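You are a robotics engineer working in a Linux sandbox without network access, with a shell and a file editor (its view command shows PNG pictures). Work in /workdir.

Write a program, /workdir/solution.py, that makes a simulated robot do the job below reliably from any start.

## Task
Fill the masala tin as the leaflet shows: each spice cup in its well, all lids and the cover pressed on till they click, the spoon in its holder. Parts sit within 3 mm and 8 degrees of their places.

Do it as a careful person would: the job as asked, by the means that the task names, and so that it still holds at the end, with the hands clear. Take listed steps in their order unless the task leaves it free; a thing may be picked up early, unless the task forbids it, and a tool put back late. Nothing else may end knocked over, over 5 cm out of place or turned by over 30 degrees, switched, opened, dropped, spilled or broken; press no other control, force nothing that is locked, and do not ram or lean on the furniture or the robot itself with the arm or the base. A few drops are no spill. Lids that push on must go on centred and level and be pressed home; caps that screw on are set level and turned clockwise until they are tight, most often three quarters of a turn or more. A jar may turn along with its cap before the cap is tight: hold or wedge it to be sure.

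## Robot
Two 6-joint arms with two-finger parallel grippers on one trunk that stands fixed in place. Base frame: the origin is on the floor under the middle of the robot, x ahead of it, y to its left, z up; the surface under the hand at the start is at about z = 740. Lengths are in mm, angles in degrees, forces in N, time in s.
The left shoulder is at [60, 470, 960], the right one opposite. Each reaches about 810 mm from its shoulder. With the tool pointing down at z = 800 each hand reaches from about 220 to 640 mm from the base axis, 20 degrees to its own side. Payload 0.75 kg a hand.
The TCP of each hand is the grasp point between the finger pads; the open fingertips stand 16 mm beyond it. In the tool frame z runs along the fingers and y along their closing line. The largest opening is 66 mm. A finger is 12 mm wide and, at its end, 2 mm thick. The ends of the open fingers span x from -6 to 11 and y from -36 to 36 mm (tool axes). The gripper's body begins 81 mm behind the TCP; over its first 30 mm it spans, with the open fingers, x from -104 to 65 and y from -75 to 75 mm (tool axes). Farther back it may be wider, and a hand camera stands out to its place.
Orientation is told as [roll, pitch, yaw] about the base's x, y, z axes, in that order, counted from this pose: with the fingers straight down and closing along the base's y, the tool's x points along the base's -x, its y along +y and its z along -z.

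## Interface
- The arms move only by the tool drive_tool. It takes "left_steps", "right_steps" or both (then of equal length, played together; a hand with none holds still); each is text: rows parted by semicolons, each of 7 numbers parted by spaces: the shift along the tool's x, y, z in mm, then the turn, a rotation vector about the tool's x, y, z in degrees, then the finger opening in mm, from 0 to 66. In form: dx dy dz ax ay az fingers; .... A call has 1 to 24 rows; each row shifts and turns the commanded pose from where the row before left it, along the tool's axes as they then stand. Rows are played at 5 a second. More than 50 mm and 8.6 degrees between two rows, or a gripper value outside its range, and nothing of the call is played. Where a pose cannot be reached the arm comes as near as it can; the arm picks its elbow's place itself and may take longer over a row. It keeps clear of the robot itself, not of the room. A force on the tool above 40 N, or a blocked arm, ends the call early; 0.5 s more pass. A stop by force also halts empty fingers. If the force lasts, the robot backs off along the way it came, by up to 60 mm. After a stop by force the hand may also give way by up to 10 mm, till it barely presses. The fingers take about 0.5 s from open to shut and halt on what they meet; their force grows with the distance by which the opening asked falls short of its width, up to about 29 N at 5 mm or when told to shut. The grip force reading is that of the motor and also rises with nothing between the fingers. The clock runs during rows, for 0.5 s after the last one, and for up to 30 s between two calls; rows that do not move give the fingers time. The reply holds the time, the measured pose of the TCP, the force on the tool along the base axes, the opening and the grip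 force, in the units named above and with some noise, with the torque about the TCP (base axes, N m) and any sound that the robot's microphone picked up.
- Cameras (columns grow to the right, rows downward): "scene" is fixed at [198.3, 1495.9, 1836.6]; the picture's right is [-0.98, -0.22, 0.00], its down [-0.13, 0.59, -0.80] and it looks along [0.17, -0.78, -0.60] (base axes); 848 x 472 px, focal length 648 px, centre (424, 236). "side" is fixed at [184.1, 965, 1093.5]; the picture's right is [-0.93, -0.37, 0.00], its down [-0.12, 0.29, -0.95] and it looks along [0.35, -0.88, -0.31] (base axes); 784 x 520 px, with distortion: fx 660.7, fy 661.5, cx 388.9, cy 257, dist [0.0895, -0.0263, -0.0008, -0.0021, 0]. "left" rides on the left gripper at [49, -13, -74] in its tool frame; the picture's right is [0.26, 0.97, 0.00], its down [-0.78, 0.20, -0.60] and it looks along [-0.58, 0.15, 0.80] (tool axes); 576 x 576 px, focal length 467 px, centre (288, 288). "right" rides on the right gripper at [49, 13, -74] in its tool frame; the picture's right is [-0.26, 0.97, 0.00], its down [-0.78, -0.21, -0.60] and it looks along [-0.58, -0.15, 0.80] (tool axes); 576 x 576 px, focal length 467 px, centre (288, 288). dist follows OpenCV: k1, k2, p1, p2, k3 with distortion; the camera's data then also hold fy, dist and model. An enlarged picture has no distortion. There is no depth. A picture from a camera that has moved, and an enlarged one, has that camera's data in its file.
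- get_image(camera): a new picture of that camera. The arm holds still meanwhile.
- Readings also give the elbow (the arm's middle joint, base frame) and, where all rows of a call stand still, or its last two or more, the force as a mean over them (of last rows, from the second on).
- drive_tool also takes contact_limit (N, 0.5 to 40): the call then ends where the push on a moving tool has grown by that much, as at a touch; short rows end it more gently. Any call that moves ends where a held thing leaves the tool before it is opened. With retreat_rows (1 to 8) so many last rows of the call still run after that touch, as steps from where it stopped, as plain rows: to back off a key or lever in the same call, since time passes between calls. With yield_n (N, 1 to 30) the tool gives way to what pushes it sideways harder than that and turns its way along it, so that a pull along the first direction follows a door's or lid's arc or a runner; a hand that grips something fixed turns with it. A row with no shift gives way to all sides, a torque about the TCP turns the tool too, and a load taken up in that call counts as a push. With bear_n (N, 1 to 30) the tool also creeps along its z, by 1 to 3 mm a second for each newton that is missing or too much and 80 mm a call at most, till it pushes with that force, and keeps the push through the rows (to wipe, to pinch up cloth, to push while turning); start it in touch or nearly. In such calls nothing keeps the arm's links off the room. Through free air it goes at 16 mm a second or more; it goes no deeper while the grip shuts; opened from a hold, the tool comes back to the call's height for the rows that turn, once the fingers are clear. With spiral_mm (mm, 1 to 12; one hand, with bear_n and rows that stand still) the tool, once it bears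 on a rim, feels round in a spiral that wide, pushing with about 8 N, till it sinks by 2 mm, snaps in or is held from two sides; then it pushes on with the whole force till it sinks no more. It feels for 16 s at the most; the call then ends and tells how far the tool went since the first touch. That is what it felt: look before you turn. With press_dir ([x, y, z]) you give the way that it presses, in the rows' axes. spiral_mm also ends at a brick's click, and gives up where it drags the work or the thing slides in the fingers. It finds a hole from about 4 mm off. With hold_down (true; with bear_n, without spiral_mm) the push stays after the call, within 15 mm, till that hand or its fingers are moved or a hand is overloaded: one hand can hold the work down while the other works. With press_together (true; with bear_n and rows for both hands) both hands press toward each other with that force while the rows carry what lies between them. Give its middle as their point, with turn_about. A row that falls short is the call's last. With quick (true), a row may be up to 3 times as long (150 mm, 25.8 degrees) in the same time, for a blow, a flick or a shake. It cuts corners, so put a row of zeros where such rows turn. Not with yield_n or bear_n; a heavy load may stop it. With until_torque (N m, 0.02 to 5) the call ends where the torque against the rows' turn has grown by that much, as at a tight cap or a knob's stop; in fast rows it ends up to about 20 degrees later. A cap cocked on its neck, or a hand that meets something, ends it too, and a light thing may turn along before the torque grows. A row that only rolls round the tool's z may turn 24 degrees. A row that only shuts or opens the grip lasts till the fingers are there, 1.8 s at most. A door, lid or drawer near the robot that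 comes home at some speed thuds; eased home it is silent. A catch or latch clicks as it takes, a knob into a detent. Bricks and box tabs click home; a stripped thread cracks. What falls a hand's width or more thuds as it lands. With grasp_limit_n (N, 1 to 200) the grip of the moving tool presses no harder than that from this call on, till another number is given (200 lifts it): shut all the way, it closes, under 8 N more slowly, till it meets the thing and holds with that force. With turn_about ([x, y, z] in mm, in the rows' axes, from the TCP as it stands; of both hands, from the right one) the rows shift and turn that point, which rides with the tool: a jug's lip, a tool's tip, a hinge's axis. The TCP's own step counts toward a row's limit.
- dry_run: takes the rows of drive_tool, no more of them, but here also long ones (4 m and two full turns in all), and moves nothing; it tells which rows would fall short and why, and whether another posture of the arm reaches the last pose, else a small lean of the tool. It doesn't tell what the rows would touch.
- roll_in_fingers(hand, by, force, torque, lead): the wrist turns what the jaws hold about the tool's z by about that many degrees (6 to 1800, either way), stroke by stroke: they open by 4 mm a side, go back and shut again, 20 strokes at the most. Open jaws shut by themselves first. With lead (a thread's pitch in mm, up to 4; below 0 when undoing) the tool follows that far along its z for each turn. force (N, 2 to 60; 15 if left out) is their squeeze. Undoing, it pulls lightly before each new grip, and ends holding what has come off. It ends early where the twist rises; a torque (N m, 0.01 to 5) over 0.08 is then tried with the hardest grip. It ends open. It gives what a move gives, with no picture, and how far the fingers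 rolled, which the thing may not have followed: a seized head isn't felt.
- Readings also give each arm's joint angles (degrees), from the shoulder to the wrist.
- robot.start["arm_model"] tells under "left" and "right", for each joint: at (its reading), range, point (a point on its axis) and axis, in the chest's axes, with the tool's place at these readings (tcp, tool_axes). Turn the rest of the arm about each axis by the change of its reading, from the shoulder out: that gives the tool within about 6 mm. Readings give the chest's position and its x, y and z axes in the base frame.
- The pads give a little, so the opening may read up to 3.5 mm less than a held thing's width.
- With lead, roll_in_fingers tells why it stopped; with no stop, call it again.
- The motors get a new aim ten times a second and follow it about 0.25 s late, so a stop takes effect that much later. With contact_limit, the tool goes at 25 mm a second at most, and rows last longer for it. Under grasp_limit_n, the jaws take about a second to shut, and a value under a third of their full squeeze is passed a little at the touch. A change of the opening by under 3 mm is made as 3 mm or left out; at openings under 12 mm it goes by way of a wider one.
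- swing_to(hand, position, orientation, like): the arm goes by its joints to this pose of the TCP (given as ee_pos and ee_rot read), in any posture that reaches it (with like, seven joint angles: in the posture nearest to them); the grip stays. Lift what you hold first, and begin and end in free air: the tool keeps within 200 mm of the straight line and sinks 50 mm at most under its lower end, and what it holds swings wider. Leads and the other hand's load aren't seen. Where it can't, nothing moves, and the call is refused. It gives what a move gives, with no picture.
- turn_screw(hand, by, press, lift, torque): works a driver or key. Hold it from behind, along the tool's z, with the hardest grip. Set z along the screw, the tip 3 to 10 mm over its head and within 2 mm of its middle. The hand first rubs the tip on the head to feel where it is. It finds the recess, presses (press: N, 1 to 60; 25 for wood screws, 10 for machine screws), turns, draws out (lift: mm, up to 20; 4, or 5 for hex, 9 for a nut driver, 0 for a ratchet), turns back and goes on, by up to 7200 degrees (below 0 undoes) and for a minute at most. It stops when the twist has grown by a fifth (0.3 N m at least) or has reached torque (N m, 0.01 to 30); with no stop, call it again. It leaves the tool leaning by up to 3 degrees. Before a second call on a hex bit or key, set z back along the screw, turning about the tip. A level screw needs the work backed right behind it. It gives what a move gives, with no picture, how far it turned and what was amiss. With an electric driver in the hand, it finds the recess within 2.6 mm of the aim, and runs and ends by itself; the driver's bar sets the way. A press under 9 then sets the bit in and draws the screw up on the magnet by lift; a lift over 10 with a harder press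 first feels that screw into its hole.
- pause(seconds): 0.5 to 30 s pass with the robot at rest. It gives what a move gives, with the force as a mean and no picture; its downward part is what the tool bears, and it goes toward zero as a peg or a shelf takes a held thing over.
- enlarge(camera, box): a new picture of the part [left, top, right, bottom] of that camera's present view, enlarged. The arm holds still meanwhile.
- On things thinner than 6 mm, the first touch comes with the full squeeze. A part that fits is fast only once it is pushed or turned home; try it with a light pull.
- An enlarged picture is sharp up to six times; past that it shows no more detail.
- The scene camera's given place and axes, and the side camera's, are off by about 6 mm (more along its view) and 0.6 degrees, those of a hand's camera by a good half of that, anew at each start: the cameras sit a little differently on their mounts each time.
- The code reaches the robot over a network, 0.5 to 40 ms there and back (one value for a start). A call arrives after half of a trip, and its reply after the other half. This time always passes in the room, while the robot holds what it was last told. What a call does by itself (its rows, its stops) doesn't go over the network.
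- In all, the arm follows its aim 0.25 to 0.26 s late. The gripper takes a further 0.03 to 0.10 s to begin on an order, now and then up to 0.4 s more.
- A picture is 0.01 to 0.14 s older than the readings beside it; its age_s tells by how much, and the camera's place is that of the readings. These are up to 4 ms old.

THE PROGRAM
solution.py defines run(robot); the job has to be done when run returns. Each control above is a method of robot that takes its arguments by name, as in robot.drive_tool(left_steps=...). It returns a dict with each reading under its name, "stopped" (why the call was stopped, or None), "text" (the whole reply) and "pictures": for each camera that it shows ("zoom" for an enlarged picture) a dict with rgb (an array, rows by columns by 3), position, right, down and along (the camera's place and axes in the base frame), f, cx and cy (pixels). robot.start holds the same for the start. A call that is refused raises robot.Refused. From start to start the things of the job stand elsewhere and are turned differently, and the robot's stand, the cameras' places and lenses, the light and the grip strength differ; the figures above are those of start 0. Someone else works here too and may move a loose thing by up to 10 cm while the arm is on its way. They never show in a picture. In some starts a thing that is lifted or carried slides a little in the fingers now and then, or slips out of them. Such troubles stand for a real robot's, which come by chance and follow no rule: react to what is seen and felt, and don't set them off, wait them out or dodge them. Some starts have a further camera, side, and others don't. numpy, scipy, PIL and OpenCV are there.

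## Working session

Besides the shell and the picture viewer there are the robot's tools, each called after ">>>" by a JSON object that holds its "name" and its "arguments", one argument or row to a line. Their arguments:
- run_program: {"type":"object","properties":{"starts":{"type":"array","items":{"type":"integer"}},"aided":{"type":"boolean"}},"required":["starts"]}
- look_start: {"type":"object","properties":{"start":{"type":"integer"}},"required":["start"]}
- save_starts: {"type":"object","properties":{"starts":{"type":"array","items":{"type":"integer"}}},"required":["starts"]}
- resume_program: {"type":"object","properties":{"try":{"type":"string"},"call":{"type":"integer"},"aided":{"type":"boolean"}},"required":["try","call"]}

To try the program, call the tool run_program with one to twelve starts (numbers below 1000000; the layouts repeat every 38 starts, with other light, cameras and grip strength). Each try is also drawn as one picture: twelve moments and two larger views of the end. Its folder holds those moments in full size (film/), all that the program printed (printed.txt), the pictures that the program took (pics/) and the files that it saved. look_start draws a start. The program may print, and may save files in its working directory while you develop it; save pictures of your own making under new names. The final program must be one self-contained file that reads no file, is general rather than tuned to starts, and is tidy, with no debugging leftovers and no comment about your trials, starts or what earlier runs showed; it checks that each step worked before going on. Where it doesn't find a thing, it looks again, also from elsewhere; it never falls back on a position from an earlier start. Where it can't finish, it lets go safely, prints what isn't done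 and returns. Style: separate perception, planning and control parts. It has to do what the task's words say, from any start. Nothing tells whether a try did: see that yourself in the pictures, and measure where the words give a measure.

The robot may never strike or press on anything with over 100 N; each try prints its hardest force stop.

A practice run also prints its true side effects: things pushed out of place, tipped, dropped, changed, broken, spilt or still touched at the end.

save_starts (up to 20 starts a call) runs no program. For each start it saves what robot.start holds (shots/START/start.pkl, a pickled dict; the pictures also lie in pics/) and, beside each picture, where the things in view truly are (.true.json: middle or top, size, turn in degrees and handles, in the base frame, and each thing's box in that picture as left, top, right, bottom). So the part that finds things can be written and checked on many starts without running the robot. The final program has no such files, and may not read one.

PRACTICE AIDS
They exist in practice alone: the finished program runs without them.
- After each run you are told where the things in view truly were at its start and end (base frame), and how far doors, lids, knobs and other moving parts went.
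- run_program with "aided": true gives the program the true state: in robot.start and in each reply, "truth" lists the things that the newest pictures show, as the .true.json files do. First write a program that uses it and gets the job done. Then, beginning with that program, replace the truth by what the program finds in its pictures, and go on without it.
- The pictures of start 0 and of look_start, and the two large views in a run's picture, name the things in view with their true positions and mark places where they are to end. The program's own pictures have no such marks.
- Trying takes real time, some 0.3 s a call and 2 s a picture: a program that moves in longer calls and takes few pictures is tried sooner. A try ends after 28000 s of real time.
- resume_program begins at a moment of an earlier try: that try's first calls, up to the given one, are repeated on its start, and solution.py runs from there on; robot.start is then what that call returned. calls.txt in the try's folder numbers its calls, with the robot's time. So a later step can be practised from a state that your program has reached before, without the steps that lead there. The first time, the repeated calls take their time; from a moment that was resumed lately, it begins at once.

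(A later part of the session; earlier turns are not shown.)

```bash
cd /workdir && cat src/26_scene.py src/30_planning.py
```

```text
# ---- The scene

class Scene:
    """Where the things are, what is bare table, and what else stands up from it."""

    def __init__(self):
        self.tin, self.cover, self.spoon = Tin(), Cover(), Spoon()
        self.cups = {well: Cup(spice) for spice, well in LEAFLET}
        self.lids = [Lid() for _ in LEAFLET]
        self.groups = [list(self.cups.values()), self.lids, [self.cover], [self.spoon]]
        self.holder_known = False  # the wells look the same every sixth of a turn; only the holder tells the turn
        self.edge = np.inf  # x of the table's near edge
        self.room = np.zeros(GRID.shape[:2])
        self.easel = np.empty((0, 5))

    def known(self, but=()):
        things = itertools.chain([self.tin], *self.groups)
        return [thing for thing in things if thing.pose is not None and thing not in but]

    def under(self, seat):
        return [cup for cup in self.cups.values() if cup.pose is not None and apart(cup.pose, seat) < 10]

    def find(self, things, views):
        """Looks all over some views for things of one kind. Tells whether all were found."""
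        first, found = things[0], []
        sightings = [(view, first.sight(view, spot)) for view in views for spot in first.spots(view)]
        for thing in things:
            taken = [other for other in self.known(but=things) + found if type(other) is type(thing)]
            if thing.name == 'rock salt cup':  # an empty steel well looks just like it
                taken.append(self.tin)
            options = {}
            for view, seen in sightings:
                if seen and all(apart(seen.pose, other.pose) > other.radius + 8 for other in taken):
                    unlikeness = thing.unlikeness(view, seen.pose)
                    if unlikeness < 1:
                        options[seen] = seen.score - 0.2 * unlikeness - gap(view.pose, seen.pose)[0] / 2500
            if options:
                thing.pose = max(options, key=options.get).pose
                found.append(thing)
            note('  find', thing.name, len(options), options and at(thing.pose).round())  # DEV
        return len(found) == len(things)

    def locate(self, thing, view):
        """Brings a thing's pose up to date from a view. Tells whether the view shows it."""
        seen = thing.sight(view, at(thing.pose))
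        note('  locate', thing.name, seen and (round(seen.support, 2), at(seen.pose), round(tilt(seen.pose), 1)))  # DEV
        if seen and seen.support > thing.least_support + 0.08 and thing.unlikeness(view, seen.pose) < 1:
            thing.pose = seen.pose
            return True
        return self.find([thing], [view])

    def track_tin(self, view, spread=(3, 3, 2, 0.5, 0.5, 1.5)):
        """Brings the tin's pose up to date from a view, and gives the sighting; None if the view doesn't show it."""
        tin = self.tin
        seen = fit(tin.outline, [view], level(tin.pose), spread)
        note('  tin', round(seen.support, 2), round(seen.share, 2), at(seen.pose), round(heading(seen.pose[:3, 0]), 1), round(tilt(seen.pose), 1))  # DEV
        if not seen.good(0.45, 0.05):
            sightings = [tin.sight(view, spot) for spot in [at(tin.pose), *tin.spots(view)]]
            seen = max(filter(None, sightings), key=lambda sighting: sighting.score, default=None)
            note('  tin again', seen and (round(seen.support, 2), round(seen.share, 2), at(seen.pose), round(heading(seen.pose[:3, 0]), 1)))  # DEV
            if not seen:
                return None
        distance, angle = gap(seen.pose, tin.pose)
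        self.holder_known &= distance < 25 and angle < 12
        tin.move(seen.pose)
        for pose in () if self.holder_known else seen.pose @ spun(range(0, 360, 60)):
            if len(tin.holder_outline(at(inverse(pose) @ view.pose))) > 35:
                if fit(tin.holder_outline, [view], pose, (1, 1, 0.3, 0, 0, 0), 12).good(0.45, 0.8):
                    tin.move(pose)
                    self.holder_known = True
                    note('  holder', heading(pose[:3, 0]))  # DEV
        return seen

    def map_table(self, views):
        """Tells bare wood from the mats, the floor and the leaflet on its easel."""
        in_view, seen, wood, paper = np.zeros((4, *GRID.shape[:2]))
        for view in map(copy.copy, views):
            in_view += view.from_above(TABLE)[1]
            for thing in self.known():
                view.hide(at(thing.pose, lathe(*((thing.radius + 5, z) for z in (-thing.below, thing.above)))))
            view.hide(at(self.tin.pose, Tin.holder + lathe((14, 0), (14, -36))))
            colours, shown = view.from_above(TABLE)
            red, green, blue = np.moveaxis(np.log((colours + 3) / (WOOD + 3)), -1, 0)
            warmth, light = red - blue, (red + green + blue) / 3
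            seen += shown
            wood += shown & (warmth > -0.2) & (warmth < 0.4) & (light > -0.9)
            paper += shown & (warmth < -0.3) & (red - green > -0.4) & (light > 0)
        blocked = cv2.morphologyEx(np.uint8((in_view == 0) | (wood < 0.5 * seen)), cv2.MORPH_OPEN, np.ones((4, 4)))
        edge = np.argmax(blocked[:, np.abs(GRID[0, :, 1]) < 550].mean(1) < 0.25)
        self.edge = GRID[edge, 0, 0]
        blocked[:edge + 8] = 0
        self.room = cv2.distanceTransform(np.pad(1 - blocked[1:-1, 1:-1], 1), cv2.DIST_L2, 0) * CELL
        leaflet = np.uint8((paper > 0.5 * seen) & (wood == 0) & (GRID[..., 0] > self.tin.pose[0, 3]))
        leaflet = cv2.morphologyEx(leaflet, cv2.MORPH_CLOSE, np.ones((25, 25)))
        leaflet = cv2.morphologyEx(leaflet, cv2.MORPH_OPEN, np.ones((9, 75)))
        heights = np.minimum(1.3 * CELL * np.cumsum(np.maximum.accumulate(leaflet, 0), 0), 240)[::12, ::12]
        self.easel = np.array([(x, y, -np.inf, 17, TABLE + height) for (x, y, _), height
                               in zip(GRID[::12, ::12][heights > 0], heights[heights > 0])]).reshape(-1, 5)

    def room_at(self, points, but=()):
        """How far places on the table are from the mats and from all else on it."""
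        cells = np.clip(np.rint((points - GRID[0, 0])[..., :2] / CELL).astype(int), 0, np.subtract(self.room.shape, 1))
        rooms = [norm((points - at(thing.pose))[..., :2], axis=-1) - thing.radius - 8 for thing in self.known(but)]
        return np.min([self.room[cells[..., 0], cells[..., 1]], *rooms], 0)

    def columns(self, but=()):
        """All that stands on the table as upright tubes: x, y, inner and outer radius, top."""
        rows = [(*at(self.tin.pose, Tin.holder)[:2], -np.inf, 8, TABLE + 36)]
        for thing in self.known(but):
            for inner, outer, height in thing.tubes:
                x, y, top = at(thing.pose, UP * height)
                rows.append((x, y, inner or -np.inf, outer, top + outer * np.sin(np.radians(tilt(thing.pose)))))
        return np.vstack([rows, self.easel])


def pose_in_hand(thing, view, held):
    """How a thing lies between the fingers now, given how it lay before; None if it isn't there."""
    view = view.from_tool()
    same = fit(thing.outline, [view], held, (0.3, 0.2, 0.3, 0.5, 1, 0), 12)
    slid = fit(thing.outline, [view], held, (3, 0.7, 3, 1.5, 6, 0), 300)
    slid = fit(thing.outline, [view], slid.pose, (1, 0.4, 1, 1, 3, 0), 30)
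    note('  in hand', round(same.support, 2), round(slid.support, 2), round(slid.share, 2), at(held), at(slid.pose), turn_vector((inverse(held) @ slid.pose)[:3, :3]))  # DEV
    if thing.state in (ARRIVED, LOWERED) and same.support > max(slid.support - 0.1, 0.4):
        return held
    return slid.pose if slid.support > 0.4 else None


# =============================================================================
# Planning
# =============================================================================

TRAVEL_HEIGHT = TABLE + 100  # above all things of the job
FINGERTIPS = np.array([2.5, 0.0, 16.0])
BULGES = np.array([(0, 55, -104, 40), (0, -55, -104, 40), (45, 15, -88, 30), (45, -15, -88, 30), (-84, 0, -112, 32)])


class Handling(NamedTuple):
    height: float  # of the grip, from the thing's origin
    bite: float  # how far the fingertips reach past the grip
    width: float  # the opening as it reads while the thing is held
    opening: float  # on the way to the grip
    release: float  # the opening that lets go
    squeeze: float  # N
    entry: float  # how far the thing sinks from the mouth of its seat
    drop: float  # how far above its seat it is let go
    press: float  # N at the most, until it clicks


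HANDLING = {Cup: Handling(-5, 6, 53, 66, 58, 14, 12, 2, 0), Lid: Handling(10.8, 8, 13.5, 40, 26, 200, 6, 0, 28),
            Cover: Handling(16, 13, 23, 50, 45, 200, 13, 1, 32), Spoon: Handling(0.7, 8, 4, 34, 24, 200, 28, 4, 0)}


def hand_spheres(opening):
    """The hand as spheres in the tool's axes: x, y, z and radius."""
    finger = [(2.5 + side * (4 + flare * h), opening / 2 + 1 + back * h, 16 - h, 1)
              for h in (0, 5, 10, 18, 26, 34, 42) for side in (-1, 1) for flare, back in ((0.33, 0), (0.2, 0.47))]
    half = np.array(finger + [(0, opening / 2 + 16, -60, 30), (0, 20, -104, 40)])
    return np.vstack([half, half * [1, -1, 1, 1], BULGES, (-50, 0, -112, 32), (0, 0, -150, 58), (0, 0, -200, 58)])


def spheres_at(tools, spheres):
    return np.swapaxes(tools[..., :3, :3] @ spheres[:, :3].T + tools[..., :3, 3:], -1, -2)


def clearance(beside, over):
    """Distance from a block, given how far a point is beside it and over it."""
    return np.hypot(np.maximum(beside, 0), np.maximum(over, 0)) + np.minimum(np.maximum(beside, over), 0)


def crowding(columns, tools, opening):
    """0 where the hand is well clear of the table and of some columns, and the more the nearer it comes."""
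    spheres = hand_spheres(opening)
    x, y, z = np.moveaxis(spheres_at(tools, spheres), -1, 0)
    clear = z - TABLE - 2
    for column_x, column_y, inner, outer, top in columns:
        if x.min() - 160 < column_x < x.max() + 160 and y.min() - 160 < column_y < y.max() + 160:
            out = np.hypot(x - column_x, y - column_y)
            within = np.hypot(tools[..., 0, 3:] - column_x, tools[..., 1, 3:] - column_y) < inner
            beside = np.where(within, np.maximum(out - outer - 20, inner - out), out - outer)
            clear = np.minimum(clear, clearance(beside, z - top))
    least = np.min(clear - spheres[:, 3], -1)
    return (np.maximum(6 - least, 0) / 4) ** 2 + np.maximum(14 - least, 0) / 40


def strain(model, tools):
    """How near tool poses come to the joints' limits, to dead points and to the robot's deck and arm foot.

    It is 0 when at ease, and infinite when beyond.
    """
    q = model.joints(tools)
    room = np.minimum(q - [-60, -60, 22, -130, 16, -168], [110, 68, 165, 130, 123, 168] - q) / [5, 5, 16, 60, 25, 15]
    points = spheres_at(tools, BULGES)
    body = np.minimum(clearance(points[..., 0] - 220, points[..., 2] - 832),
                      clearance(model.distance(points) - 110, points[..., 2] - 915))
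    room = np.concatenate([room, np.min(body - BULGES[:, 3] - 5, -1, keepdims=True) / 20], -1)
    return np.where(np.all(room > 0, -1), np.sum(np.clip(1 - room, 0, 1) ** 2, -1), np.inf)


def effort(model, tools, joints):
    """The largest turn of a joint on the way to tool poses, in right angles."""
    return np.nan_to_num(np.abs(model.joints(tools) - joints), nan=1e3).max(-1) / 90


def awkwardness(arm, columns, tools, opening):
    """The cost of working at tool poses and of coming down to them."""
    model, above = arm.model, shifted(tools, UP * 90)
    costs = strain(model, tools) + strain(model, above) + 0.1 * effort(model, tools, arm.joints)
    costs[effort(model, tools, model.joints(above)) > 0.7] = np.inf
    within = np.isfinite(costs)
    if within.any():
        costs[within] += crowding(columns, tools[within], opening)
    return costs


class Grips:
    """The ways to hold a thing: the fingers close level across it, and the hand leans about their closing line."""

    def __init__(self, thing):
        self.thing, self.handling = thing, HANDLING[type(thing)]
        self.round = not isinstance(thing, Spoon)
        if self.round:
            leans = np.arange(-48, 49, 4)
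            sides, self.costs = 0 * leans, (leans / np.where(leans > 0, 40, 30)) ** 2
        else:  # flat on the bowl, with the camera low enough to see the handle
            leans, sides = np.array(list(itertools.product(range(-48, 9, 4), (0, 180)))).T
            self.costs = (leans / 50) ** 2 + (leans < -30)
        pads = frame(UP * self.handling.bite - FINGERTIPS)
        self.tools = np.array([frame(UP * self.handling.height, about_z(side) @ about_y(lean) @ FINGERS_DOWN) @ pads
                               for lean, side in zip(leans, sides)])

    def picking(self, arm, scene):
        """For each grip: its cost where the thing lies, and the tool's pose. Shutting fingers turn the spoon."""
        spins = np.arange(0, 360, 6) if self.round else np.arange(-36, 37, 4)
        tools = (self.thing.pose @ spun(spins))[:, None] @ self.tools
        costs = awkwardness(arm, scene.columns(but=[self.thing]), tools, self.handling.opening) + self.costs
        if not self.round:
            costs += (spins[:, None] / 36) ** 2
        return costs.min(0), tools[costs.argmin(0), np.arange(len(self.tools))]

    def placing(self, arm, scene, seat, held=None):
        """For each grip, or for the way the thing is held: the cost at a seat, and the turn on it."""
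        spins = np.arange(-180, 180, 4)
        seats = shifted(seat, UP * self.handling.drop) @ spun(spins)
        tools = seats[:, None] @ (self.tools if held is None else inverse(held)[None])
        costs = awkwardness(arm, scene.columns(but=[self.thing, *scene.under(seat)]), tools, self.handling.release)
        if self.round:  # from the outer side the camera sees more of the tin
            costs -= tools[..., :2, 0] @ (at(seat) - at(scene.tin.pose))[:2].clip(-62, 62) / 400
        else:
            costs += np.minimum((spins / 4) ** 2, 8 + np.abs(spins) / 90)[:, None]
        return costs.min(0), spins[costs.argmin(0)]

    def best(self, arm, scene, seat):
        """The cost of bringing the thing to a seat with an arm, the tool's pose to grip it, and its pose in the hand."""
        costs, tools = self.picking(arm, scene)
        costs = costs + self.placing(arm, scene, seat)[0]
        i = np.argmin(costs)
        return costs[i], tools[i], inverse(self.tools[i])


def share_out(arms, scene, lids, seats):
    """For each seat the lid that suits it best, all in all."""
    costs = np.full((len(seats), len(lids)), 1e3)
    for arm in arms:
        picking = np.array([Grips(lid).picking(arm, scene)[0] for lid in lids])
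        placing = np.array([Grips(Lid()).placing(arm, scene, seat)[0] for seat in seats])
        costs = np.minimum(costs, np.min(placing[:, None] + picking, -1))
    note('lid costs', costs.round(1))  # DEV
    return {seat: lids[lid] for seat, lid in zip(*linear_sum_assignment(costs))}


def viewpoints(model, target, distances, pixel=(288, 200), focal=467.0):
    """Tool poses from which the hand's camera has a point at a pixel, and their lines of sight."""
    ray = model.mount[:3, :3] @ unit(np.r_[np.subtract(pixel, 288), focal])
    angles = list(itertools.product(range(-48, 49, 8), range(-24, 25, 12), range(0, 360, 15)))
    turns = np.tile(frame(target), (len(angles), 1, 1))
    turns[:, :3, :3] = Rotation.from_euler('yxz', angles, degrees=True).as_matrix() @ FINGERS_DOWN
    tools = np.vstack([turns @ frame(-at(model.mount) - ray * distance) for distance in distances])
    tools = tools[np.isfinite(strain(model, tools))]
    return tools, tools[:, :3, :3] @ ray


def seat_in_view(model, tool, mouth):
    """The tool pose, moved towards its camera's side until that sees a seat's mouth."""
    tools = [shifted(tool, towards(heading(tool[:3, 0])) * shift) for shift in range(0, 121, 10)]
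    rays = [unit(at(inverse(tool @ model.mount), mouth)) for tool in tools]
    return min(zip(tools, rays), key=lambda pair: strain(model, pair[0]) / 10 + max(-pair[1][1], 0.38))[0]


def lift_needed(scene, tools, spheres):
    """By how much tool poses have to be raised for the hand and its load to pass over everything."""
    x, y, z = np.moveaxis(spheres_at(tools, spheres), -1, 0)
    needed = np.full(z.shape, TRAVEL_HEIGHT)
    for column_x, column_y, _, outer, top in scene.easel[scene.easel[:, 0] < x.max() + 100]:
        near = np.hypot(x - column_x, y - column_y) < outer + spheres[:, 3] + 10
        needed[near] = np.maximum(needed[near], top + 10)
    return np.max(needed + spheres[:, 3] - z, -1).clip(0)


def route(model, scene, start, goal, spheres, held=None):
    """Joint positions from one place to another: high enough, and with a held thing upright."""
    count = int(np.abs(goal - start).max() / 2) + 2
    tools = np.array([model.tool(start + (goal - start) * t) for t in np.linspace(0, 1, count + 1)])
    if held is not None:
        wrists = [at(tool, -UP * model.HAND) for tool in tools]
        tools = np.array([frame(wrist, swing((tool @ held)[:3, 2], UP) @ tool[:3, :3]) @ frame(UP * model.HAND)
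                          for tool, wrist in zip(tools, wrists)])
    tools[:, 2, 3] += lift_needed(scene, tools, spheres)
    tools = np.array([model.tool(start), *tools, model.tool(goal)])
    joints = model.joints(tools)
    usable = np.isfinite(joints).all(1)
    tools, joints = tools[usable], np.clip(joints[usable], model.LOWEST + 1.5, model.HIGHEST - 1.5)
    rows = np.cumsum([0] + [max(distance / 36, angle / 7.5) for distance, angle in map(gap, tools, tools[1:])])
    count = int(rows[-1]) + 1
    marks = np.r_[0.4, np.arange(1, count), count - 0.3, count] / count * rows[-1]
    return np.array([np.interp(marks, rows, column) for column in joints.T]).T


def better_place_for_tin(models, scene):
    """The spot, with a clear straight way to it, where the arms reach the tin best; None if it may stay."""
    here = at(scene.tin.pose)
    spots = np.vstack([here, GRID[::2, ::2][norm(GRID[::2, ::2, :2] - here[:2], axis=-1) < 300] + UP * TABLE])
    ways = here + np.linspace(0, 1, 16)[:, None, None] * (spots - here)
    holder = at(scene.tin.pose, Tin.holder) - here
    along = [scene.tin, *scene.tin.contents]
    room = np.minimum(scene.room_at(ways, but=along) - Tin.radius, scene.room_at(ways + holder, but=along) - 8)
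    free = (spots[:, 0] > scene.edge + Tin.radius) & (room[-1] > 10) & np.all(room >= np.minimum(room[0] - 2, 10), 0)
    left, right = (model.distance(spots) for model in models)
    costs = np.hypot(np.maximum(left - 500, 0), np.maximum(right - 540, 0)) + 0.02 * norm(spots - here, axis=1)
    best = np.argmin(np.where(free, costs, np.inf))
    note('tin place', here, spots[best], costs[0], costs[best], left[best], right[best])  # DEV
    return spots[best] if free[best] and costs[0] > costs[best] + 25 else None


def drag_poses(arm, scene, spot):
    """Cost, start and end of a stroke in which the narrow fingers pull the tin to a spot by its inner wall."""
    tin = scene.tin
    stroke = frame(at(tin.pose), about_z(heading(spot - at(tin.pose))))
    hands = [(abs(lean) / 15, about_z(side) @ about_y(lean) @ FINGERS_DOWN)
             for lean in range(-20, 21, 5) for side in (0, 180)]
    starts = np.array([stroke @ frame([72, 0, 48], axes) @ frame(-FINGERTIPS) for _, axes in hands])
    ends = shifted(starts, spot - at(tin.pose) + 14 * stroke[:3, 0])
    costs = [cost for cost, _ in hands] + awkwardness(arm, scene.columns(), starts, 14) + strain(arm.model, ends)
    i = np.argmin(costs)
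    return costs[i], starts[i], ends[i]


def free_spot(arm, scene, thing, near):
    """A seat on the bare table, near a point, where an arm can lay what it holds; None if there is none."""
    spots = GRID[::8, ::8].reshape(-1, 3) + UP * (TABLE + thing.below)
    room = np.minimum(scene.room_at(spots, but=[thing]), spots[:, 0] - scene.edge) - thing.radius
    spots = spots[(room > 22) & (arm.model.distance(spots) < 600)]
    for spot in spots[np.argsort(norm(spots - near, axis=1))][:200:3]:
        cost, spin = Grips(thing).placing(arm, scene, frame(spot), arm.held)
        if cost[0] < 1:
            return frame(spot, about_z(spin[0]))
    return None
```

```bash
cd /workdir && cat src/40_control.py; cat dev/devtools.py
```

```text
# =============================================================================
# Control
# =============================================================================


class Setback(Exception):
    """A step didn't work out; it may be tried again."""


class Arm:
    """Drives one arm in joint space, making up for the play that friction gives each joint."""

    STIFFNESS = np.array([2.2, 4.3, 4.3, 2.2, 2.2, 0.8])  # N m a degree

    def __init__(self, robot, side):
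        self.robot, self.side = robot, side
        self.nominal = ArmModel(side)
        self.read(robot.start)
        tool, camera = self.nominal.tool(self.joints), camera_pose(robot.start['pictures'][side])
        self.nominal = ArmModel(side, tool[:3, :3].T @ camera[:3, :3])
        self.model = ArmModel(side, self.nominal.camera_axes)
        self.picture_shift = at(tool @ self.nominal.mount) - at(camera)
        self.bias = np.zeros(6)
        self.opening = 66.0
        self.load = self.held = None  # the thing in the fingers, and its pose in the tool's axes
        self.clicked = False
        self.anchor()

    def read(self, reply):
        self.reply = reply
        axes = Rotation.from_euler('xyz', reply[self.side + '_ee_rot'], degrees=True).as_matrix() @ FINGERS_DOWN
        self.joints = self.nominal.joints(frame(reply[self.side + '_ee_pos'], axes))
        self.width = reply[self.side + '_gripper_width']
        self.force = np.array(reply[self.side + '_wrist_force'])

    @property
    def tool(self):
        return self.model.tool(self.joints)

    def look(self):
        reply = self.robot.get_image(camera=self.side)
        picture = reply['pictures'][self.side]
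        tool = shifted(camera_pose(picture), self.picture_shift) @ inverse(self.nominal.mount)
        view = View(picture, self.nominal.joints(tool), self.width, self.model)
        log_view(view, reply)  # DEV
        return view

    def anchor(self):
        """Rows only add to the commanded pose, so it is set outright at first and after a stop."""
        aim = self.joints + self.lead(self.joints, 0)
        tool = self.nominal.tool(aim)
        angles = Rotation.from_matrix(tool[:3, :3] @ FINGERS_DOWN).as_euler('xyz', degrees=True)
        try:
            self.read(self.robot.swing_to(hand=self.side, position=at(tool).tolist(), orientation=angles.tolist(),
                                          like=list(self.reply[self.side + '_joint angles'])))
            self.aim = aim
        except self.robot.Refused as e:
            note('ANCHOR REFUSED', e)  # DEV
            self.aim = self.joints

    def play(self, aims, opening=None, **options):
        """Sends joint aims as rows."""
        if opening is not None:
            self.opening = float(np.clip(opening, 0, 66))
        poses = [self.nominal.tool(self.aim)]
        for aim in aims:
            last, pose = poses[-1], self.nominal.tool(aim)
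            distance, angle = gap(last, pose)
            count = int(max(distance / 49, angle / 8.5)) + 1
            poses += [blend(last, pose, (i + 1) / count) for i in range(count)]
        steps = [inverse(a) @ b for a, b in zip(poses, poses[1:])]
        rows = [' '.join('%.4f' % v for v in (*at(s), *turn_vector(s[:3, :3]), self.opening)) for s in steps]
        for first in range(0, len(rows), 24):
            reply = self.robot.drive_tool(**{self.side + '_steps': ';'.join(rows[first:first + 24])}, **options)
            self.read(reply)
            trace(self, aims[-1])  # DEV
            self.clicked |= bool(re.search('heard:.*(snap|click)', reply['text']))
            if reply['stopped'] or self.side + ' hand out of reach' in reply['text']:
                self.anchor()
                raise Setback('the %s arm was stopped: %s' % (self.side, reply['stopped'] or 'out of reach'))
        self.aim = aims[-1]

    def lead(self, joints, way):
        """How far the aim has to be ahead of joints that move the given way (-1 to 1)."""
        lever = self.model.jacobian(joints, (10, 0, -130))[2]
        sag = [0, 0.1, -0.3, 0, 0.06, 0] + lever * [0, 0.143, 0.037, 0.23, 0.23, 0]
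        friction = [0.16, 0.11, 0.72, 0.18, 0.19, 0.13] + np.abs(lever) * [0, 0.086, -0.08, 0, 0, 0]
        return sag + way * friction + self.bias

    def follow(self, path, opening=None, free=True, **options):
        """Moves through joint positions. After a move in free air the leads are trimmed."""
        if not np.isfinite(path).all():
            raise Setback('a pose is beyond reach')
        aims, last, way = [], self.joints, np.zeros(6)
        for joints in path:
            way = np.clip(0.5 * way + (joints - last) / 0.15, -1, 1)
            aims.append(joints + self.lead(joints, way))
            last = joints
        self.play(aims, opening, **options)
        if free:
            self.bias = np.clip(self.bias + 0.5 * (path[-1] - self.joints), -0.8, 0.8)

    def line(self, goal, step=15.0, **options):
        """Moves the tool straight to a pose, slowing down at the end."""
        start = self.tool
        distance, angle = gap(start, goal)
        count = int(max(distance / step, angle / 6)) + 1
        parts = [*(np.arange(1, count) / count), 1 - 0.25 / count, 1]
        self.follow(self.model.joints(np.array([blend(start, goal, t) for t in parts])), **options)

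    def settle(self, goal, point=(0, 0, 16), within=(1, 1, 2), tries=4):
        """Brings a point of the tool to its place at the goal, moving as few joints as will do."""
        scale, extra = np.r_[within, 1.2, 1.2, 2.5], np.zeros(6)
        for _ in range(tries):
            tool, before = self.tool, self.joints
            error = np.r_[at(goal, point) - at(tool, point), turn_vector(goal[:3, :3] @ tool[:3, :3].T)] / scale
            if max(norm(error[:2]), abs(error[2]), norm(error[3:])) < 1:
                return
            step = sparse_step(self.model.jacobian(before, point) / scale[:, None], error)
            aim = before + step + self.lead(before, np.sign(step)) + extra
            self.play([(self.aim + 2 * aim) / 3, aim])
            extra += 0.4 * (before + step - self.joints)

    def rise(self, height, **options):
        """Goes straight up, as far as the arm reaches."""
        goals = [shifted(self.tool, UP * height * part) for part in (1, 0.8, 0.6, 0.4, 0.2, 0)]
        self.line(next(goal for goal in goals if np.isfinite(self.model.joints(goal)).all()), **options)

    def fingers(self, opening, **options):
        """Opens or shuts the fingers, with the joints slack."""
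        self.play([self.leaning(np.zeros(3))] * 2, opening, **options)
        self.play([self.aim])

    def press(self, most, point):
        """Pushes straight down, harder and harder, until something clicks; then eases off."""
        for force in np.linspace(8, most, 5):
            if not self.clicked:
                aim = self.leaning(-UP * force, point)
                self.play([(self.aim + aim) / 2, aim, aim])
        aim = self.leaning(np.zeros(3), point)
        self.play([(self.aim + aim) / 2, aim])

    def leaning(self, force, point=(0, 0, 16)):
        """The aim at which a point of the tool, held where it is, pushes with a force."""
        torque = np.degrees(self.model.jacobian(self.joints, point)[:3].T @ force) / 1000
        return self.joints + torque / self.STIFFNESS + self.lead(self.joints, np.clip(torque, -1, 1))


def sparse_step(jacobian, error, scatter=0.08):
    """The joint step that mends an error best, given that each joint that moves ends a little off."""
    best, least = None, np.inf
    for chosen in itertools.product((0, 1), repeat=6):
        used = jacobian * chosen
        step = np.linalg.solve(used.T @ used + 0.05 * np.eye(6), used.T @ error)
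        cost = np.sum((used @ step - error) ** 2) + np.sum((used * scatter) ** 2) + 0.02 * sum(chosen)
        if any(chosen) and cost < least:
            best, least = step, cost
    return best


import pickle as _pk, time as _time
_T = open('trace.txt', 'w'); _SKIP = ('left', 'right', 'chest', 'clock')
np.set_printoptions(suppress=True, linewidth=250, precision=2)
def note(*a):
    print(*a, file=_T, flush=True)
def trace(arm, aim):
    r = arm.reply; extra = [l for l in r['text'].split('\n') if not l.startswith(_SKIP)]
    note('    %.1f' % r['clock'], arm.side[0], 'tip', at(arm.tool, [0, 0, 16]).round(1), 'lead', (aim - arm.joints).round(2), 'F', arm.force.round(0), 'w', arm.width, r[arm.side + '_gripper_force'], r['stopped'] or '', extra or '')
import sys as _sys
_V = open('views.pkl', 'wb'); _N = [0]; _TRUTH = [[]]
def log_view(view, reply):
    f = _sys._getframe(2); tag = []
    while f and f.f_code.co_name != 'run' and len(tag) < 4: tag.append(f.f_code.co_name); f = f.f_back
    view.number = _N[0]; _N[0] += 1; _TRUTH[0] = reply.get('truth') or []
    _pk.dump(dict(tag=tag, side=view.model.side, q=view.joints, w=view.width, x=view.model.correction, axes=view.model.camera_axes, truth=reply.get('truth')), _V); _V.flush()
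    note('  view', view.number, view.model.side[0], '<'.join(tag))
```

```bash
cd /workdir && cat src/50_job.py
```

```text
# =============================================================================
# The job
# =============================================================================

SURVEY = np.array([(17, -14, 104, 0, 105, 0), (10, 15, 72, 0, 99, 0), (32, 15, 72, 0, 99, 0),
                   (55, 15, 72, 0, 99, 0), (55, -14, 104, 0, 105, 0)], float)
WIDER_SURVEY = np.array([(-8, -14, 104, 0, 105, 0), (-12, 20, 64, 0, 92, 0), (4, 20, 64, 0, 88, 0),
                         (22, 20, 64, 0, 88, 0), (44, 5, 82, 0, 100, 0), (36, -20, 108, 0, 112, 0)], float)
REST = SURVEY[0]


class Job:
    def __init__(self, robot):
        self.arms = [Arm(robot, 'left'), Arm(robot, 'right')]
        self.models = [arm.model for arm in self.arms]
        self.scene = Scene()
        self.tin = self.scene.tin
        self.calibration = Calibration(self.models)
        self.at_work = self.arms[0]
        self.stand = 0  # counts the places where the tin has stood
        self.pressed = set()

    # ---- Moving

    def travel(self, arm, joints, opening=None):
        """Takes an arm through the free air; the other one makes room first."""
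        if arm is not self.at_work:
            self.travel(self.at_work, REST)
            self.at_work = arm
        if not np.isfinite(joints).all():
            raise Setback('a pose is beyond reach')
        arm.follow(route(arm.model, self.scene, arm.joints, joints, self.spheres(arm), arm.held), opening)

    @staticmethod
    def spheres(arm):
        load = at(arm.held, arm.load.body[::4]) if arm.load else np.empty((0, 3))
        return np.vstack([hand_spheres(66), np.c_[load, np.zeros(len(load))]])

    def over(self, arm, tool):
        return shifted(tool, UP * lift_needed(self.scene, tool, self.spheres(arm)))

    def travel_over(self, arm, tool, opening=None):
        self.travel(arm, arm.model.joints(self.over(arm, tool)), opening)

    def nearest_arm(self, point):
        return min(self.arms, key=lambda arm: arm.model.distance(point))

    # ---- Looking

    def look_at(self, arm, point, distances, slant=0.0, like=None, roll=None):
        """A picture of a point from a slant off the vertical, with the joints like some others or the hand so rolled."""
        tools, rays = viewpoints(arm.model, point, distances, (400, 110) if arm.load else (288, 200))
        costs = (np.abs(np.degrees(np.arccos(-rays[:, 2])) - slant) / 30) ** 2 + 0.2 * strain(arm.model, tools)
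        costs += lift_needed(self.scene, tools, self.spheres(arm)) + norm(tools[:, :3, 3] - point, axis=1) / 500
        if roll is None:
            costs += 0.4 * effort(arm.model, tools, arm.joints if like is None else like)
        else:
            costs += np.abs(arm.model.joints(tools)[:, 5] - roll) / 40
        if arm.load:
            costs += 200 * (1 - (tools @ arm.held)[:, 2, 2])
        if not len(tools):
            raise Setback('there is no place to look from')
        self.travel_over(arm, tools[np.argmin(costs)], None if arm.load else 66)
        return self.look_past_load(arm, arm.look())

    @staticmethod
    def look_past_load(arm, view):
        for part in arm.load.opaque if arm.load else ():
            view.hide(at(view.tool @ arm.held, part))
        return view

    def sweep(self, arm, postures):
        views = []
        for joints in postures:
            self.travel(arm, joints, 66)
            views.append(arm.look())
        return views

    def search(self, things, views=()):
        """Finds things of one kind in the views at hand, or else in new ones of the whole table."""
        views = list(views)
        sweeps = itertools.product((WIDER_SURVEY, SURVEY) if views else (SURVEY, WIDER_SURVEY), self.arms)
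        while not self.scene.find(things, views):
            postures, arm = next(sweeps, (None, None))
            if arm is None:
                raise Setback('the %s was not found' % things[0].name)
            if not arm.load:
                views += self.sweep(arm, postures)

    def inspect(self, arm, thing, like=None):
        """Takes a close look at a thing; if it isn't there, looks round for it."""
        slant = 45 if isinstance(thing, Spoon) else 20
        close = (230, 280) if isinstance(thing, Cover) else (170, 200, 240, 300)
        for distances, roll in ((close, None), ((330, 380), 0), ((330, 380), 100)):
            view = self.look_at(arm, at(thing.pose, UP * thing.above / 2), distances, slant, like, roll)
            if self.scene.locate(thing, view):
                return view
        self.search([thing])
        raise Setback('the %s had been moved' % thing.name)

    def find_tin(self, arm):
        """Makes sure of the tin's place and of its turn."""
        for roll in (None, 60, -60):
            if self.scene.track_tin(self.look_at(arm, at(self.tin.pose, UP * 40), (300, 350), roll=roll)):
                return self.find_holder(arm)
        self.search([self.tin])
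        self.scene.holder_known = False
        raise Setback('the tin had been moved')

    def find_holder(self, arm):
        places = at(self.tin.pose, 160 * towards([0, 120, 240, 60, 180, 300]) + UP * 36)
        for place in itertools.takewhile(lambda _: not self.scene.holder_known, places):
            self.scene.track_tin(self.look_at(arm, place, (280, 330)))
        if not self.scene.holder_known:
            raise Setback('the spoon holder was not found')

    def calibrate(self, arm, rolls):
        """Views the tin with the hand rolled several ways, to learn where hand and camera truly are."""
        for roll in rolls:
            before = self.tin.pose
            view = self.look_at(arm, at(before, UP * 40), (230, 280, 330), roll=roll)
            seen = self.scene.track_tin(view, Tin.spread)
            if seen and seen.share > 0.3:
                self.stand += apart(seen.pose, before) > 25
                self.calibration.add(view, seen, self.stand)
                self.refit([view], self.tin.pose)

    def refit(self, views, tin):
        """Solves the calibration anew, and sets the tin where the first of the views then shows it."""
        relative = inverse(views[0].pose) @ tin
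        self.calibration.solve()
        for view in views:
            view.place()
        self.tin.move(level(views[0].pose @ relative))

    def survey(self):
        left, right = self.arms
        views = self.sweep(right, SURVEY[::-1]) + self.sweep(left, SURVEY)
        for model in self.models:
            own = [view for view in views if view.model is model]
            model.camera_gains *= white_balance(own)
            self.calibration.add_fingers(own)
        self.search([self.tin], views)
        for view in sorted(views, key=lambda view: -apart(view.pose, self.tin.pose)):
            seen = next(filter(None, (self.tin.sight(view, spot) for spot in self.tin.spots(view))), None)
            if seen:
                self.calibration.add(view, seen, self.stand)
                self.refit([view, *views], seen.pose)
        self.calibrate(self.nearest_arm(at(self.tin.pose)), (-100, 0, 100))
        for view in views:
            view.place()
        for group in self.scene.groups:
            self.search(group, views)
        self.scene.map_table(views)
        self.bring_tin_near()
        for arm in (right, left):
            self.calibrate(arm, (-140, -70, 0, 70, 140))
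        self.find_holder(left)

    # ---- Handling

    def bring_tin_near(self):
        """Slides the tin to where both hands reach into it."""
        spot = better_place_for_tin(self.models, self.scene)
        if spot is None or any(isinstance(thing, Lid) for thing in self.tin.contents):
            return
        arm = min(self.arms, key=lambda arm: drag_poses(arm, self.scene, spot)[0])
        cost, start, end = drag_poses(arm, self.scene, spot)
        if not np.isfinite(cost):
            return
        before = self.tin.pose
        self.travel_over(arm, start, 66)
        arm.line(shifted(start, UP * 28))
        if not self.scene.track_tin(arm.look()) or apart(before, self.tin.pose) > 8:
            self.find_tin(arm)
            return self.bring_tin_near()
        arm.fingers(14)
        arm.line(start)
        arm.line(end, step=8, free=False)
        self.tin.move(shifted(self.tin.pose, spot - at(before)))
        self.stand += 1
        arm.line(blend(end, start, 12 / apart(end, start)))
        self.scene.holder_known = False
        self.find_tin(arm)

    def grip(self, arm, thing, seat):
        grips = Grips(thing)
        handling = grips.handling
        cost, tool, held = grips.best(arm, self.scene, seat)
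        note('pick', thing.name, arm.side, round(cost, 2), arm.model.joints(tool), 'lean', round(np.degrees(np.arcsin(held[0, 2]))))  # DEV
        if cost > 20:
            raise Setback('there is no way to grip the %s' % thing.name)
        thing.pose, twist = tool @ held, inverse(tool @ held) @ thing.pose
        ahead = frame(UP * (thing.above - handling.height + handling.bite + 10)) @ inverse(held)
        self.travel_over(arm, tool, handling.opening)
        arm.line(thing.pose @ ahead)
        seen = fit(thing.outline, [arm.look()], thing.pose @ twist, (2.5, 2.5, 2, 1.5, 1.5, 0))
        note('  before grip', round(seen.support, 2), round(seen.share, 2), at(seen.pose) - at(thing.pose), round(tilt(seen.pose), 1))  # DEV
        if not seen.good(0.42, 0.2):
            raise Setback('the %s is no longer under the hand' % thing.name)
        thing.pose = seen.pose
        aligned = seen.pose @ inverse(twist)
        arm.settle(aligned @ ahead, within=(1.5, 1.5, 4))
        arm.line(aligned @ inverse(held), step=6)
        arm.settle(aligned @ inverse(held), within=(1.3, 1.3, 1.3), tries=3)
        arm.fingers(0, grasp_limit_n=handling.squeeze)
        arm.load, arm.held = thing, held
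        self.check_width(arm)

    def lift(self, arm):
        arm.load.state = CARRIED
        self.pressed.discard(arm.load)
        arm.rise(25, step=6, free=False)
        arm.rise(25)
        self.check_load(arm)

    @staticmethod
    def gripping(arm):
        width = HANDLING[type(arm.load)].width
        return abs(arm.width - width) < 2.5 + width / 15

    def check_width(self, arm):
        if not self.gripping(arm):
            raise Setback('the fingers do not hold the %s' % arm.load.name)

    def check_load(self, arm):
        """Sees how the load lies in the fingers; gives the view."""
        self.check_width(arm)
        view = arm.look()
        held = pose_in_hand(arm.load, view, arm.held)
        if held is not None:
            arm.held = held
        arm.load.pose = arm.tool @ arm.held
        return self.look_past_load(arm, view)

    def hover(self, arm, seat, height):
        """Holds the load at a height over its seat, by what the camera shows of both."""
        for _ in range(4):
            before, view = self.tin.pose, self.check_load(arm)
            arm.load.state = LOWERED
            if lay_over(self.tin.outline, view, before)[-1] > 0.08:
                if not self.scene.track_tin(view) or apart(before, self.tin.pose) > 12 or not self.scene.holder_known:
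                    raise Setback('the tin is not where it was')
            goal = self.tin.pose @ shifted(seat, UP * height) @ inverse(arm.held)
            foot = at(arm.held, -UP * arm.load.below)
            off = at(goal, foot) - at(arm.tool, foot)
            note('  hover', height, off, round(gap(goal, arm.tool)[1], 1))  # DEV
            if norm(off) > 6:
                if norm(off[:2]) > 8:
                    arm.line(shifted(goal, UP * max(-off[2], 0)))
                arm.line(goal, step=10)
                continue
            arm.settle(goal, foot, (0.8, 0.8, 2.5))
            if norm(off) < 3:
                return

    def set_down(self, arm, seat):
        thing = arm.load
        handling = HANDLING[type(thing)]
        cost, spin = Grips(thing).placing(arm, self.scene, self.tin.pose @ seat, arm.held)
        note('place', thing.name, cost, spin)  # DEV
        if cost[0] > 20:
            raise Setback('the hand cannot bring the %s to its seat' % thing.name)
        seat = seat @ spun(spin)[0]
        mouth = at(self.tin.pose @ seat, UP * (handling.entry - thing.below))
        over = self.over(arm, self.tin.pose @ seat @ inverse(arm.held))
        spoon = isinstance(thing, Spoon)
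        for outwards in (0, 2.5, -2.5, 0) if spoon else (0, 0, 0, 0):
            self.travel_over(arm, seat_in_view(arm.model, over, mouth) if spoon else over)
            thing.state = ARRIVED
            aim = shifted(seat, (outwards, 0, 0))
            self.hover(arm, aim, handling.entry + 5)
            goal = self.tin.pose @ shifted(aim, UP * handling.drop) @ inverse(arm.held)
            arm.clicked = False
            arm.line(goal, step=3, free=False)
            note('  lowered', at(arm.tool @ arm.held) - at(goal @ arm.held), arm.force)  # DEV
            self.check_load(arm)
            inside = inverse(self.tin.pose @ seat) @ thing.pose
            note('  sunk', at(inside), round(tilt(inside), 1))  # DEV
            if arm.clicked or (inside[2, 3] < handling.drop + 4.5 and norm(inside[:2, 3]) < 6 and tilt(inside) < 5):
                return
            arm.rise(handling.entry + 5, step=6, free=False)
        if spoon:  # anything else can be let go and looked at
            raise Setback('the spoon does not go into its holder')

    def press_home(self, arm):
        """Presses the load until it clicks. One that stays silent twice had clicked before."""
        thing = arm.load
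        arm.press(HANDLING[type(thing)].press, at(arm.held))
        home = arm.clicked or thing in self.pressed
        self.pressed.add(thing)
        return home

    @staticmethod
    def let_go(arm):
        thing = arm.load
        thing.pose = arm.tool @ arm.held
        arm.load = arm.held = None
        arm.fingers(HANDLING[type(thing)].release)
        arm.rise(30, step=8)

    def lay_aside(self, arm):
        seat = free_spot(arm, self.scene, arm.load, at(arm.model.tool(REST)))
        if seat is None:
            raise Setback('there is no room to lay the %s down' % arm.load.name)
        goal = shifted(seat, UP) @ inverse(arm.held)
        self.travel_over(arm, goal)
        arm.line(goal, step=8, free=False)
        self.let_go(arm)

    def sits(self, thing, seat, view):
        """Tells whether a thing that has just been located in a view sits in its seat."""
        if apart(thing.pose, self.tin.pose @ seat) > 15:
            return False
        pose = thing.pose
        if not self.scene.track_tin(view):
            raise Setback('the tin is not where it was')
        thing.pose, inside = pose, inverse(self.tin.pose) @ pose
        foot = frame(-UP * thing.below)
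        distance, angle = gap(inside @ foot, seat @ foot)
        note('confirm', thing.name, at(inside) - at(seat), round(tilt(inside), 1), round(angle, 1))  # DEV
        return distance < 3 and (angle if isinstance(thing, Spoon) else tilt(inside)) < 6

    def choose_arm(self, thing, seat):
        """The better arm to bring a thing to its seat, and its joints at the grip."""
        plans = {arm: Grips(thing).best(arm, self.scene, self.tin.pose @ seat) for arm in self.arms}
        arm = min(plans, key=lambda arm: plans[arm][0])
        if np.isfinite(plans[arm][0]):
            return arm, arm.model.joints(plans[arm][1])
        return self.nearest_arm(at(thing.pose)), None

    def try_to_install(self, thing, seat):
        arm, contents = self.at_work, self.tin.contents
        if arm.load:
            self.find_tin(arm)
            self.set_down(arm, seat)
        elif thing not in contents:
            self.bring_tin_near()
            arm, joints = self.choose_arm(thing, seat)
            sits = self.sits(thing, seat, self.inspect(arm, thing, joints))
            self.grip(arm, thing, self.tin.pose @ seat)
            arm.clicked = False
            if not sits:
                self.lift(arm)
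                self.set_down(arm, seat)
        if arm.load:
            home = not HANDLING[type(thing)].press or self.press_home(arm)
            self.let_go(arm)
            thing.state = SEATED
            if not home:
                raise Setback('the %s did not click' % thing.name)
            contents[thing], thing.pose = seat, self.tin.pose @ seat
        if not self.sits(thing, seat, self.inspect(arm, thing)):
            del contents[thing]
            raise Setback('the %s is not home' % thing.name)
        contents[thing] = frame([*at(inverse(self.tin.pose) @ thing.pose)[:2], seat[2, 3]])

    def recover(self):
        arm = self.at_work
        if arm.load and not self.gripping(arm):
            thing = arm.load
            self.let_go(arm)
            thing.pose = shifted(level(thing.pose), UP * (thing.below + 4))

    def persist(self, step, *arguments, tries=5):
        """Repeats a step until it works."""
        for left in reversed(range(tries)):
            try:
                self.recover()
                return step(*arguments)
            except Setback as setback:
                note('SETBACK', setback)  # DEV
                print('setback:', setback)  # DEV
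                if not left:
                    raise

    def install(self, thing, well=0):
        note('=====', thing.name, well)  # DEV
        self.persist(self.try_to_install, thing, self.tin.seat(thing, well))

    def fill(self):
        scene = self.scene
        self.persist(self.survey, tries=2)
        for well, cup in scene.cups.items():
            self.install(cup, well)
        self.persist(self.bring_tin_near)
        seats = [self.tin.pose @ self.tin.seat(Lid(), well) for well in range(len(Tin.wells))]
        lids = share_out(self.arms, scene, scene.lids, seats)
        for well in scene.cups:
            self.install(lids[well], well)
        self.install(scene.cover)
        self.install(scene.spoon)

    def withdraw(self):
        if self.at_work.load:
            self.lay_aside(self.at_work)
        self.travel(self.at_work, REST, 66)

    def undone(self):
        return [thing.name for group in self.scene.groups for thing in group if thing not in self.tin.contents]


def run(robot):
    job = Job(robot)
    for step in (job.fill, lambda: job.persist(job.withdraw)):
        try:
            step()
        except (Setback, robot.Refused) as trouble:
            print('Giving up:', trouble)
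    print('Not done: ' + ', '.join(job.undone()) if job.undone() else 'The tin is filled and closed.')
```

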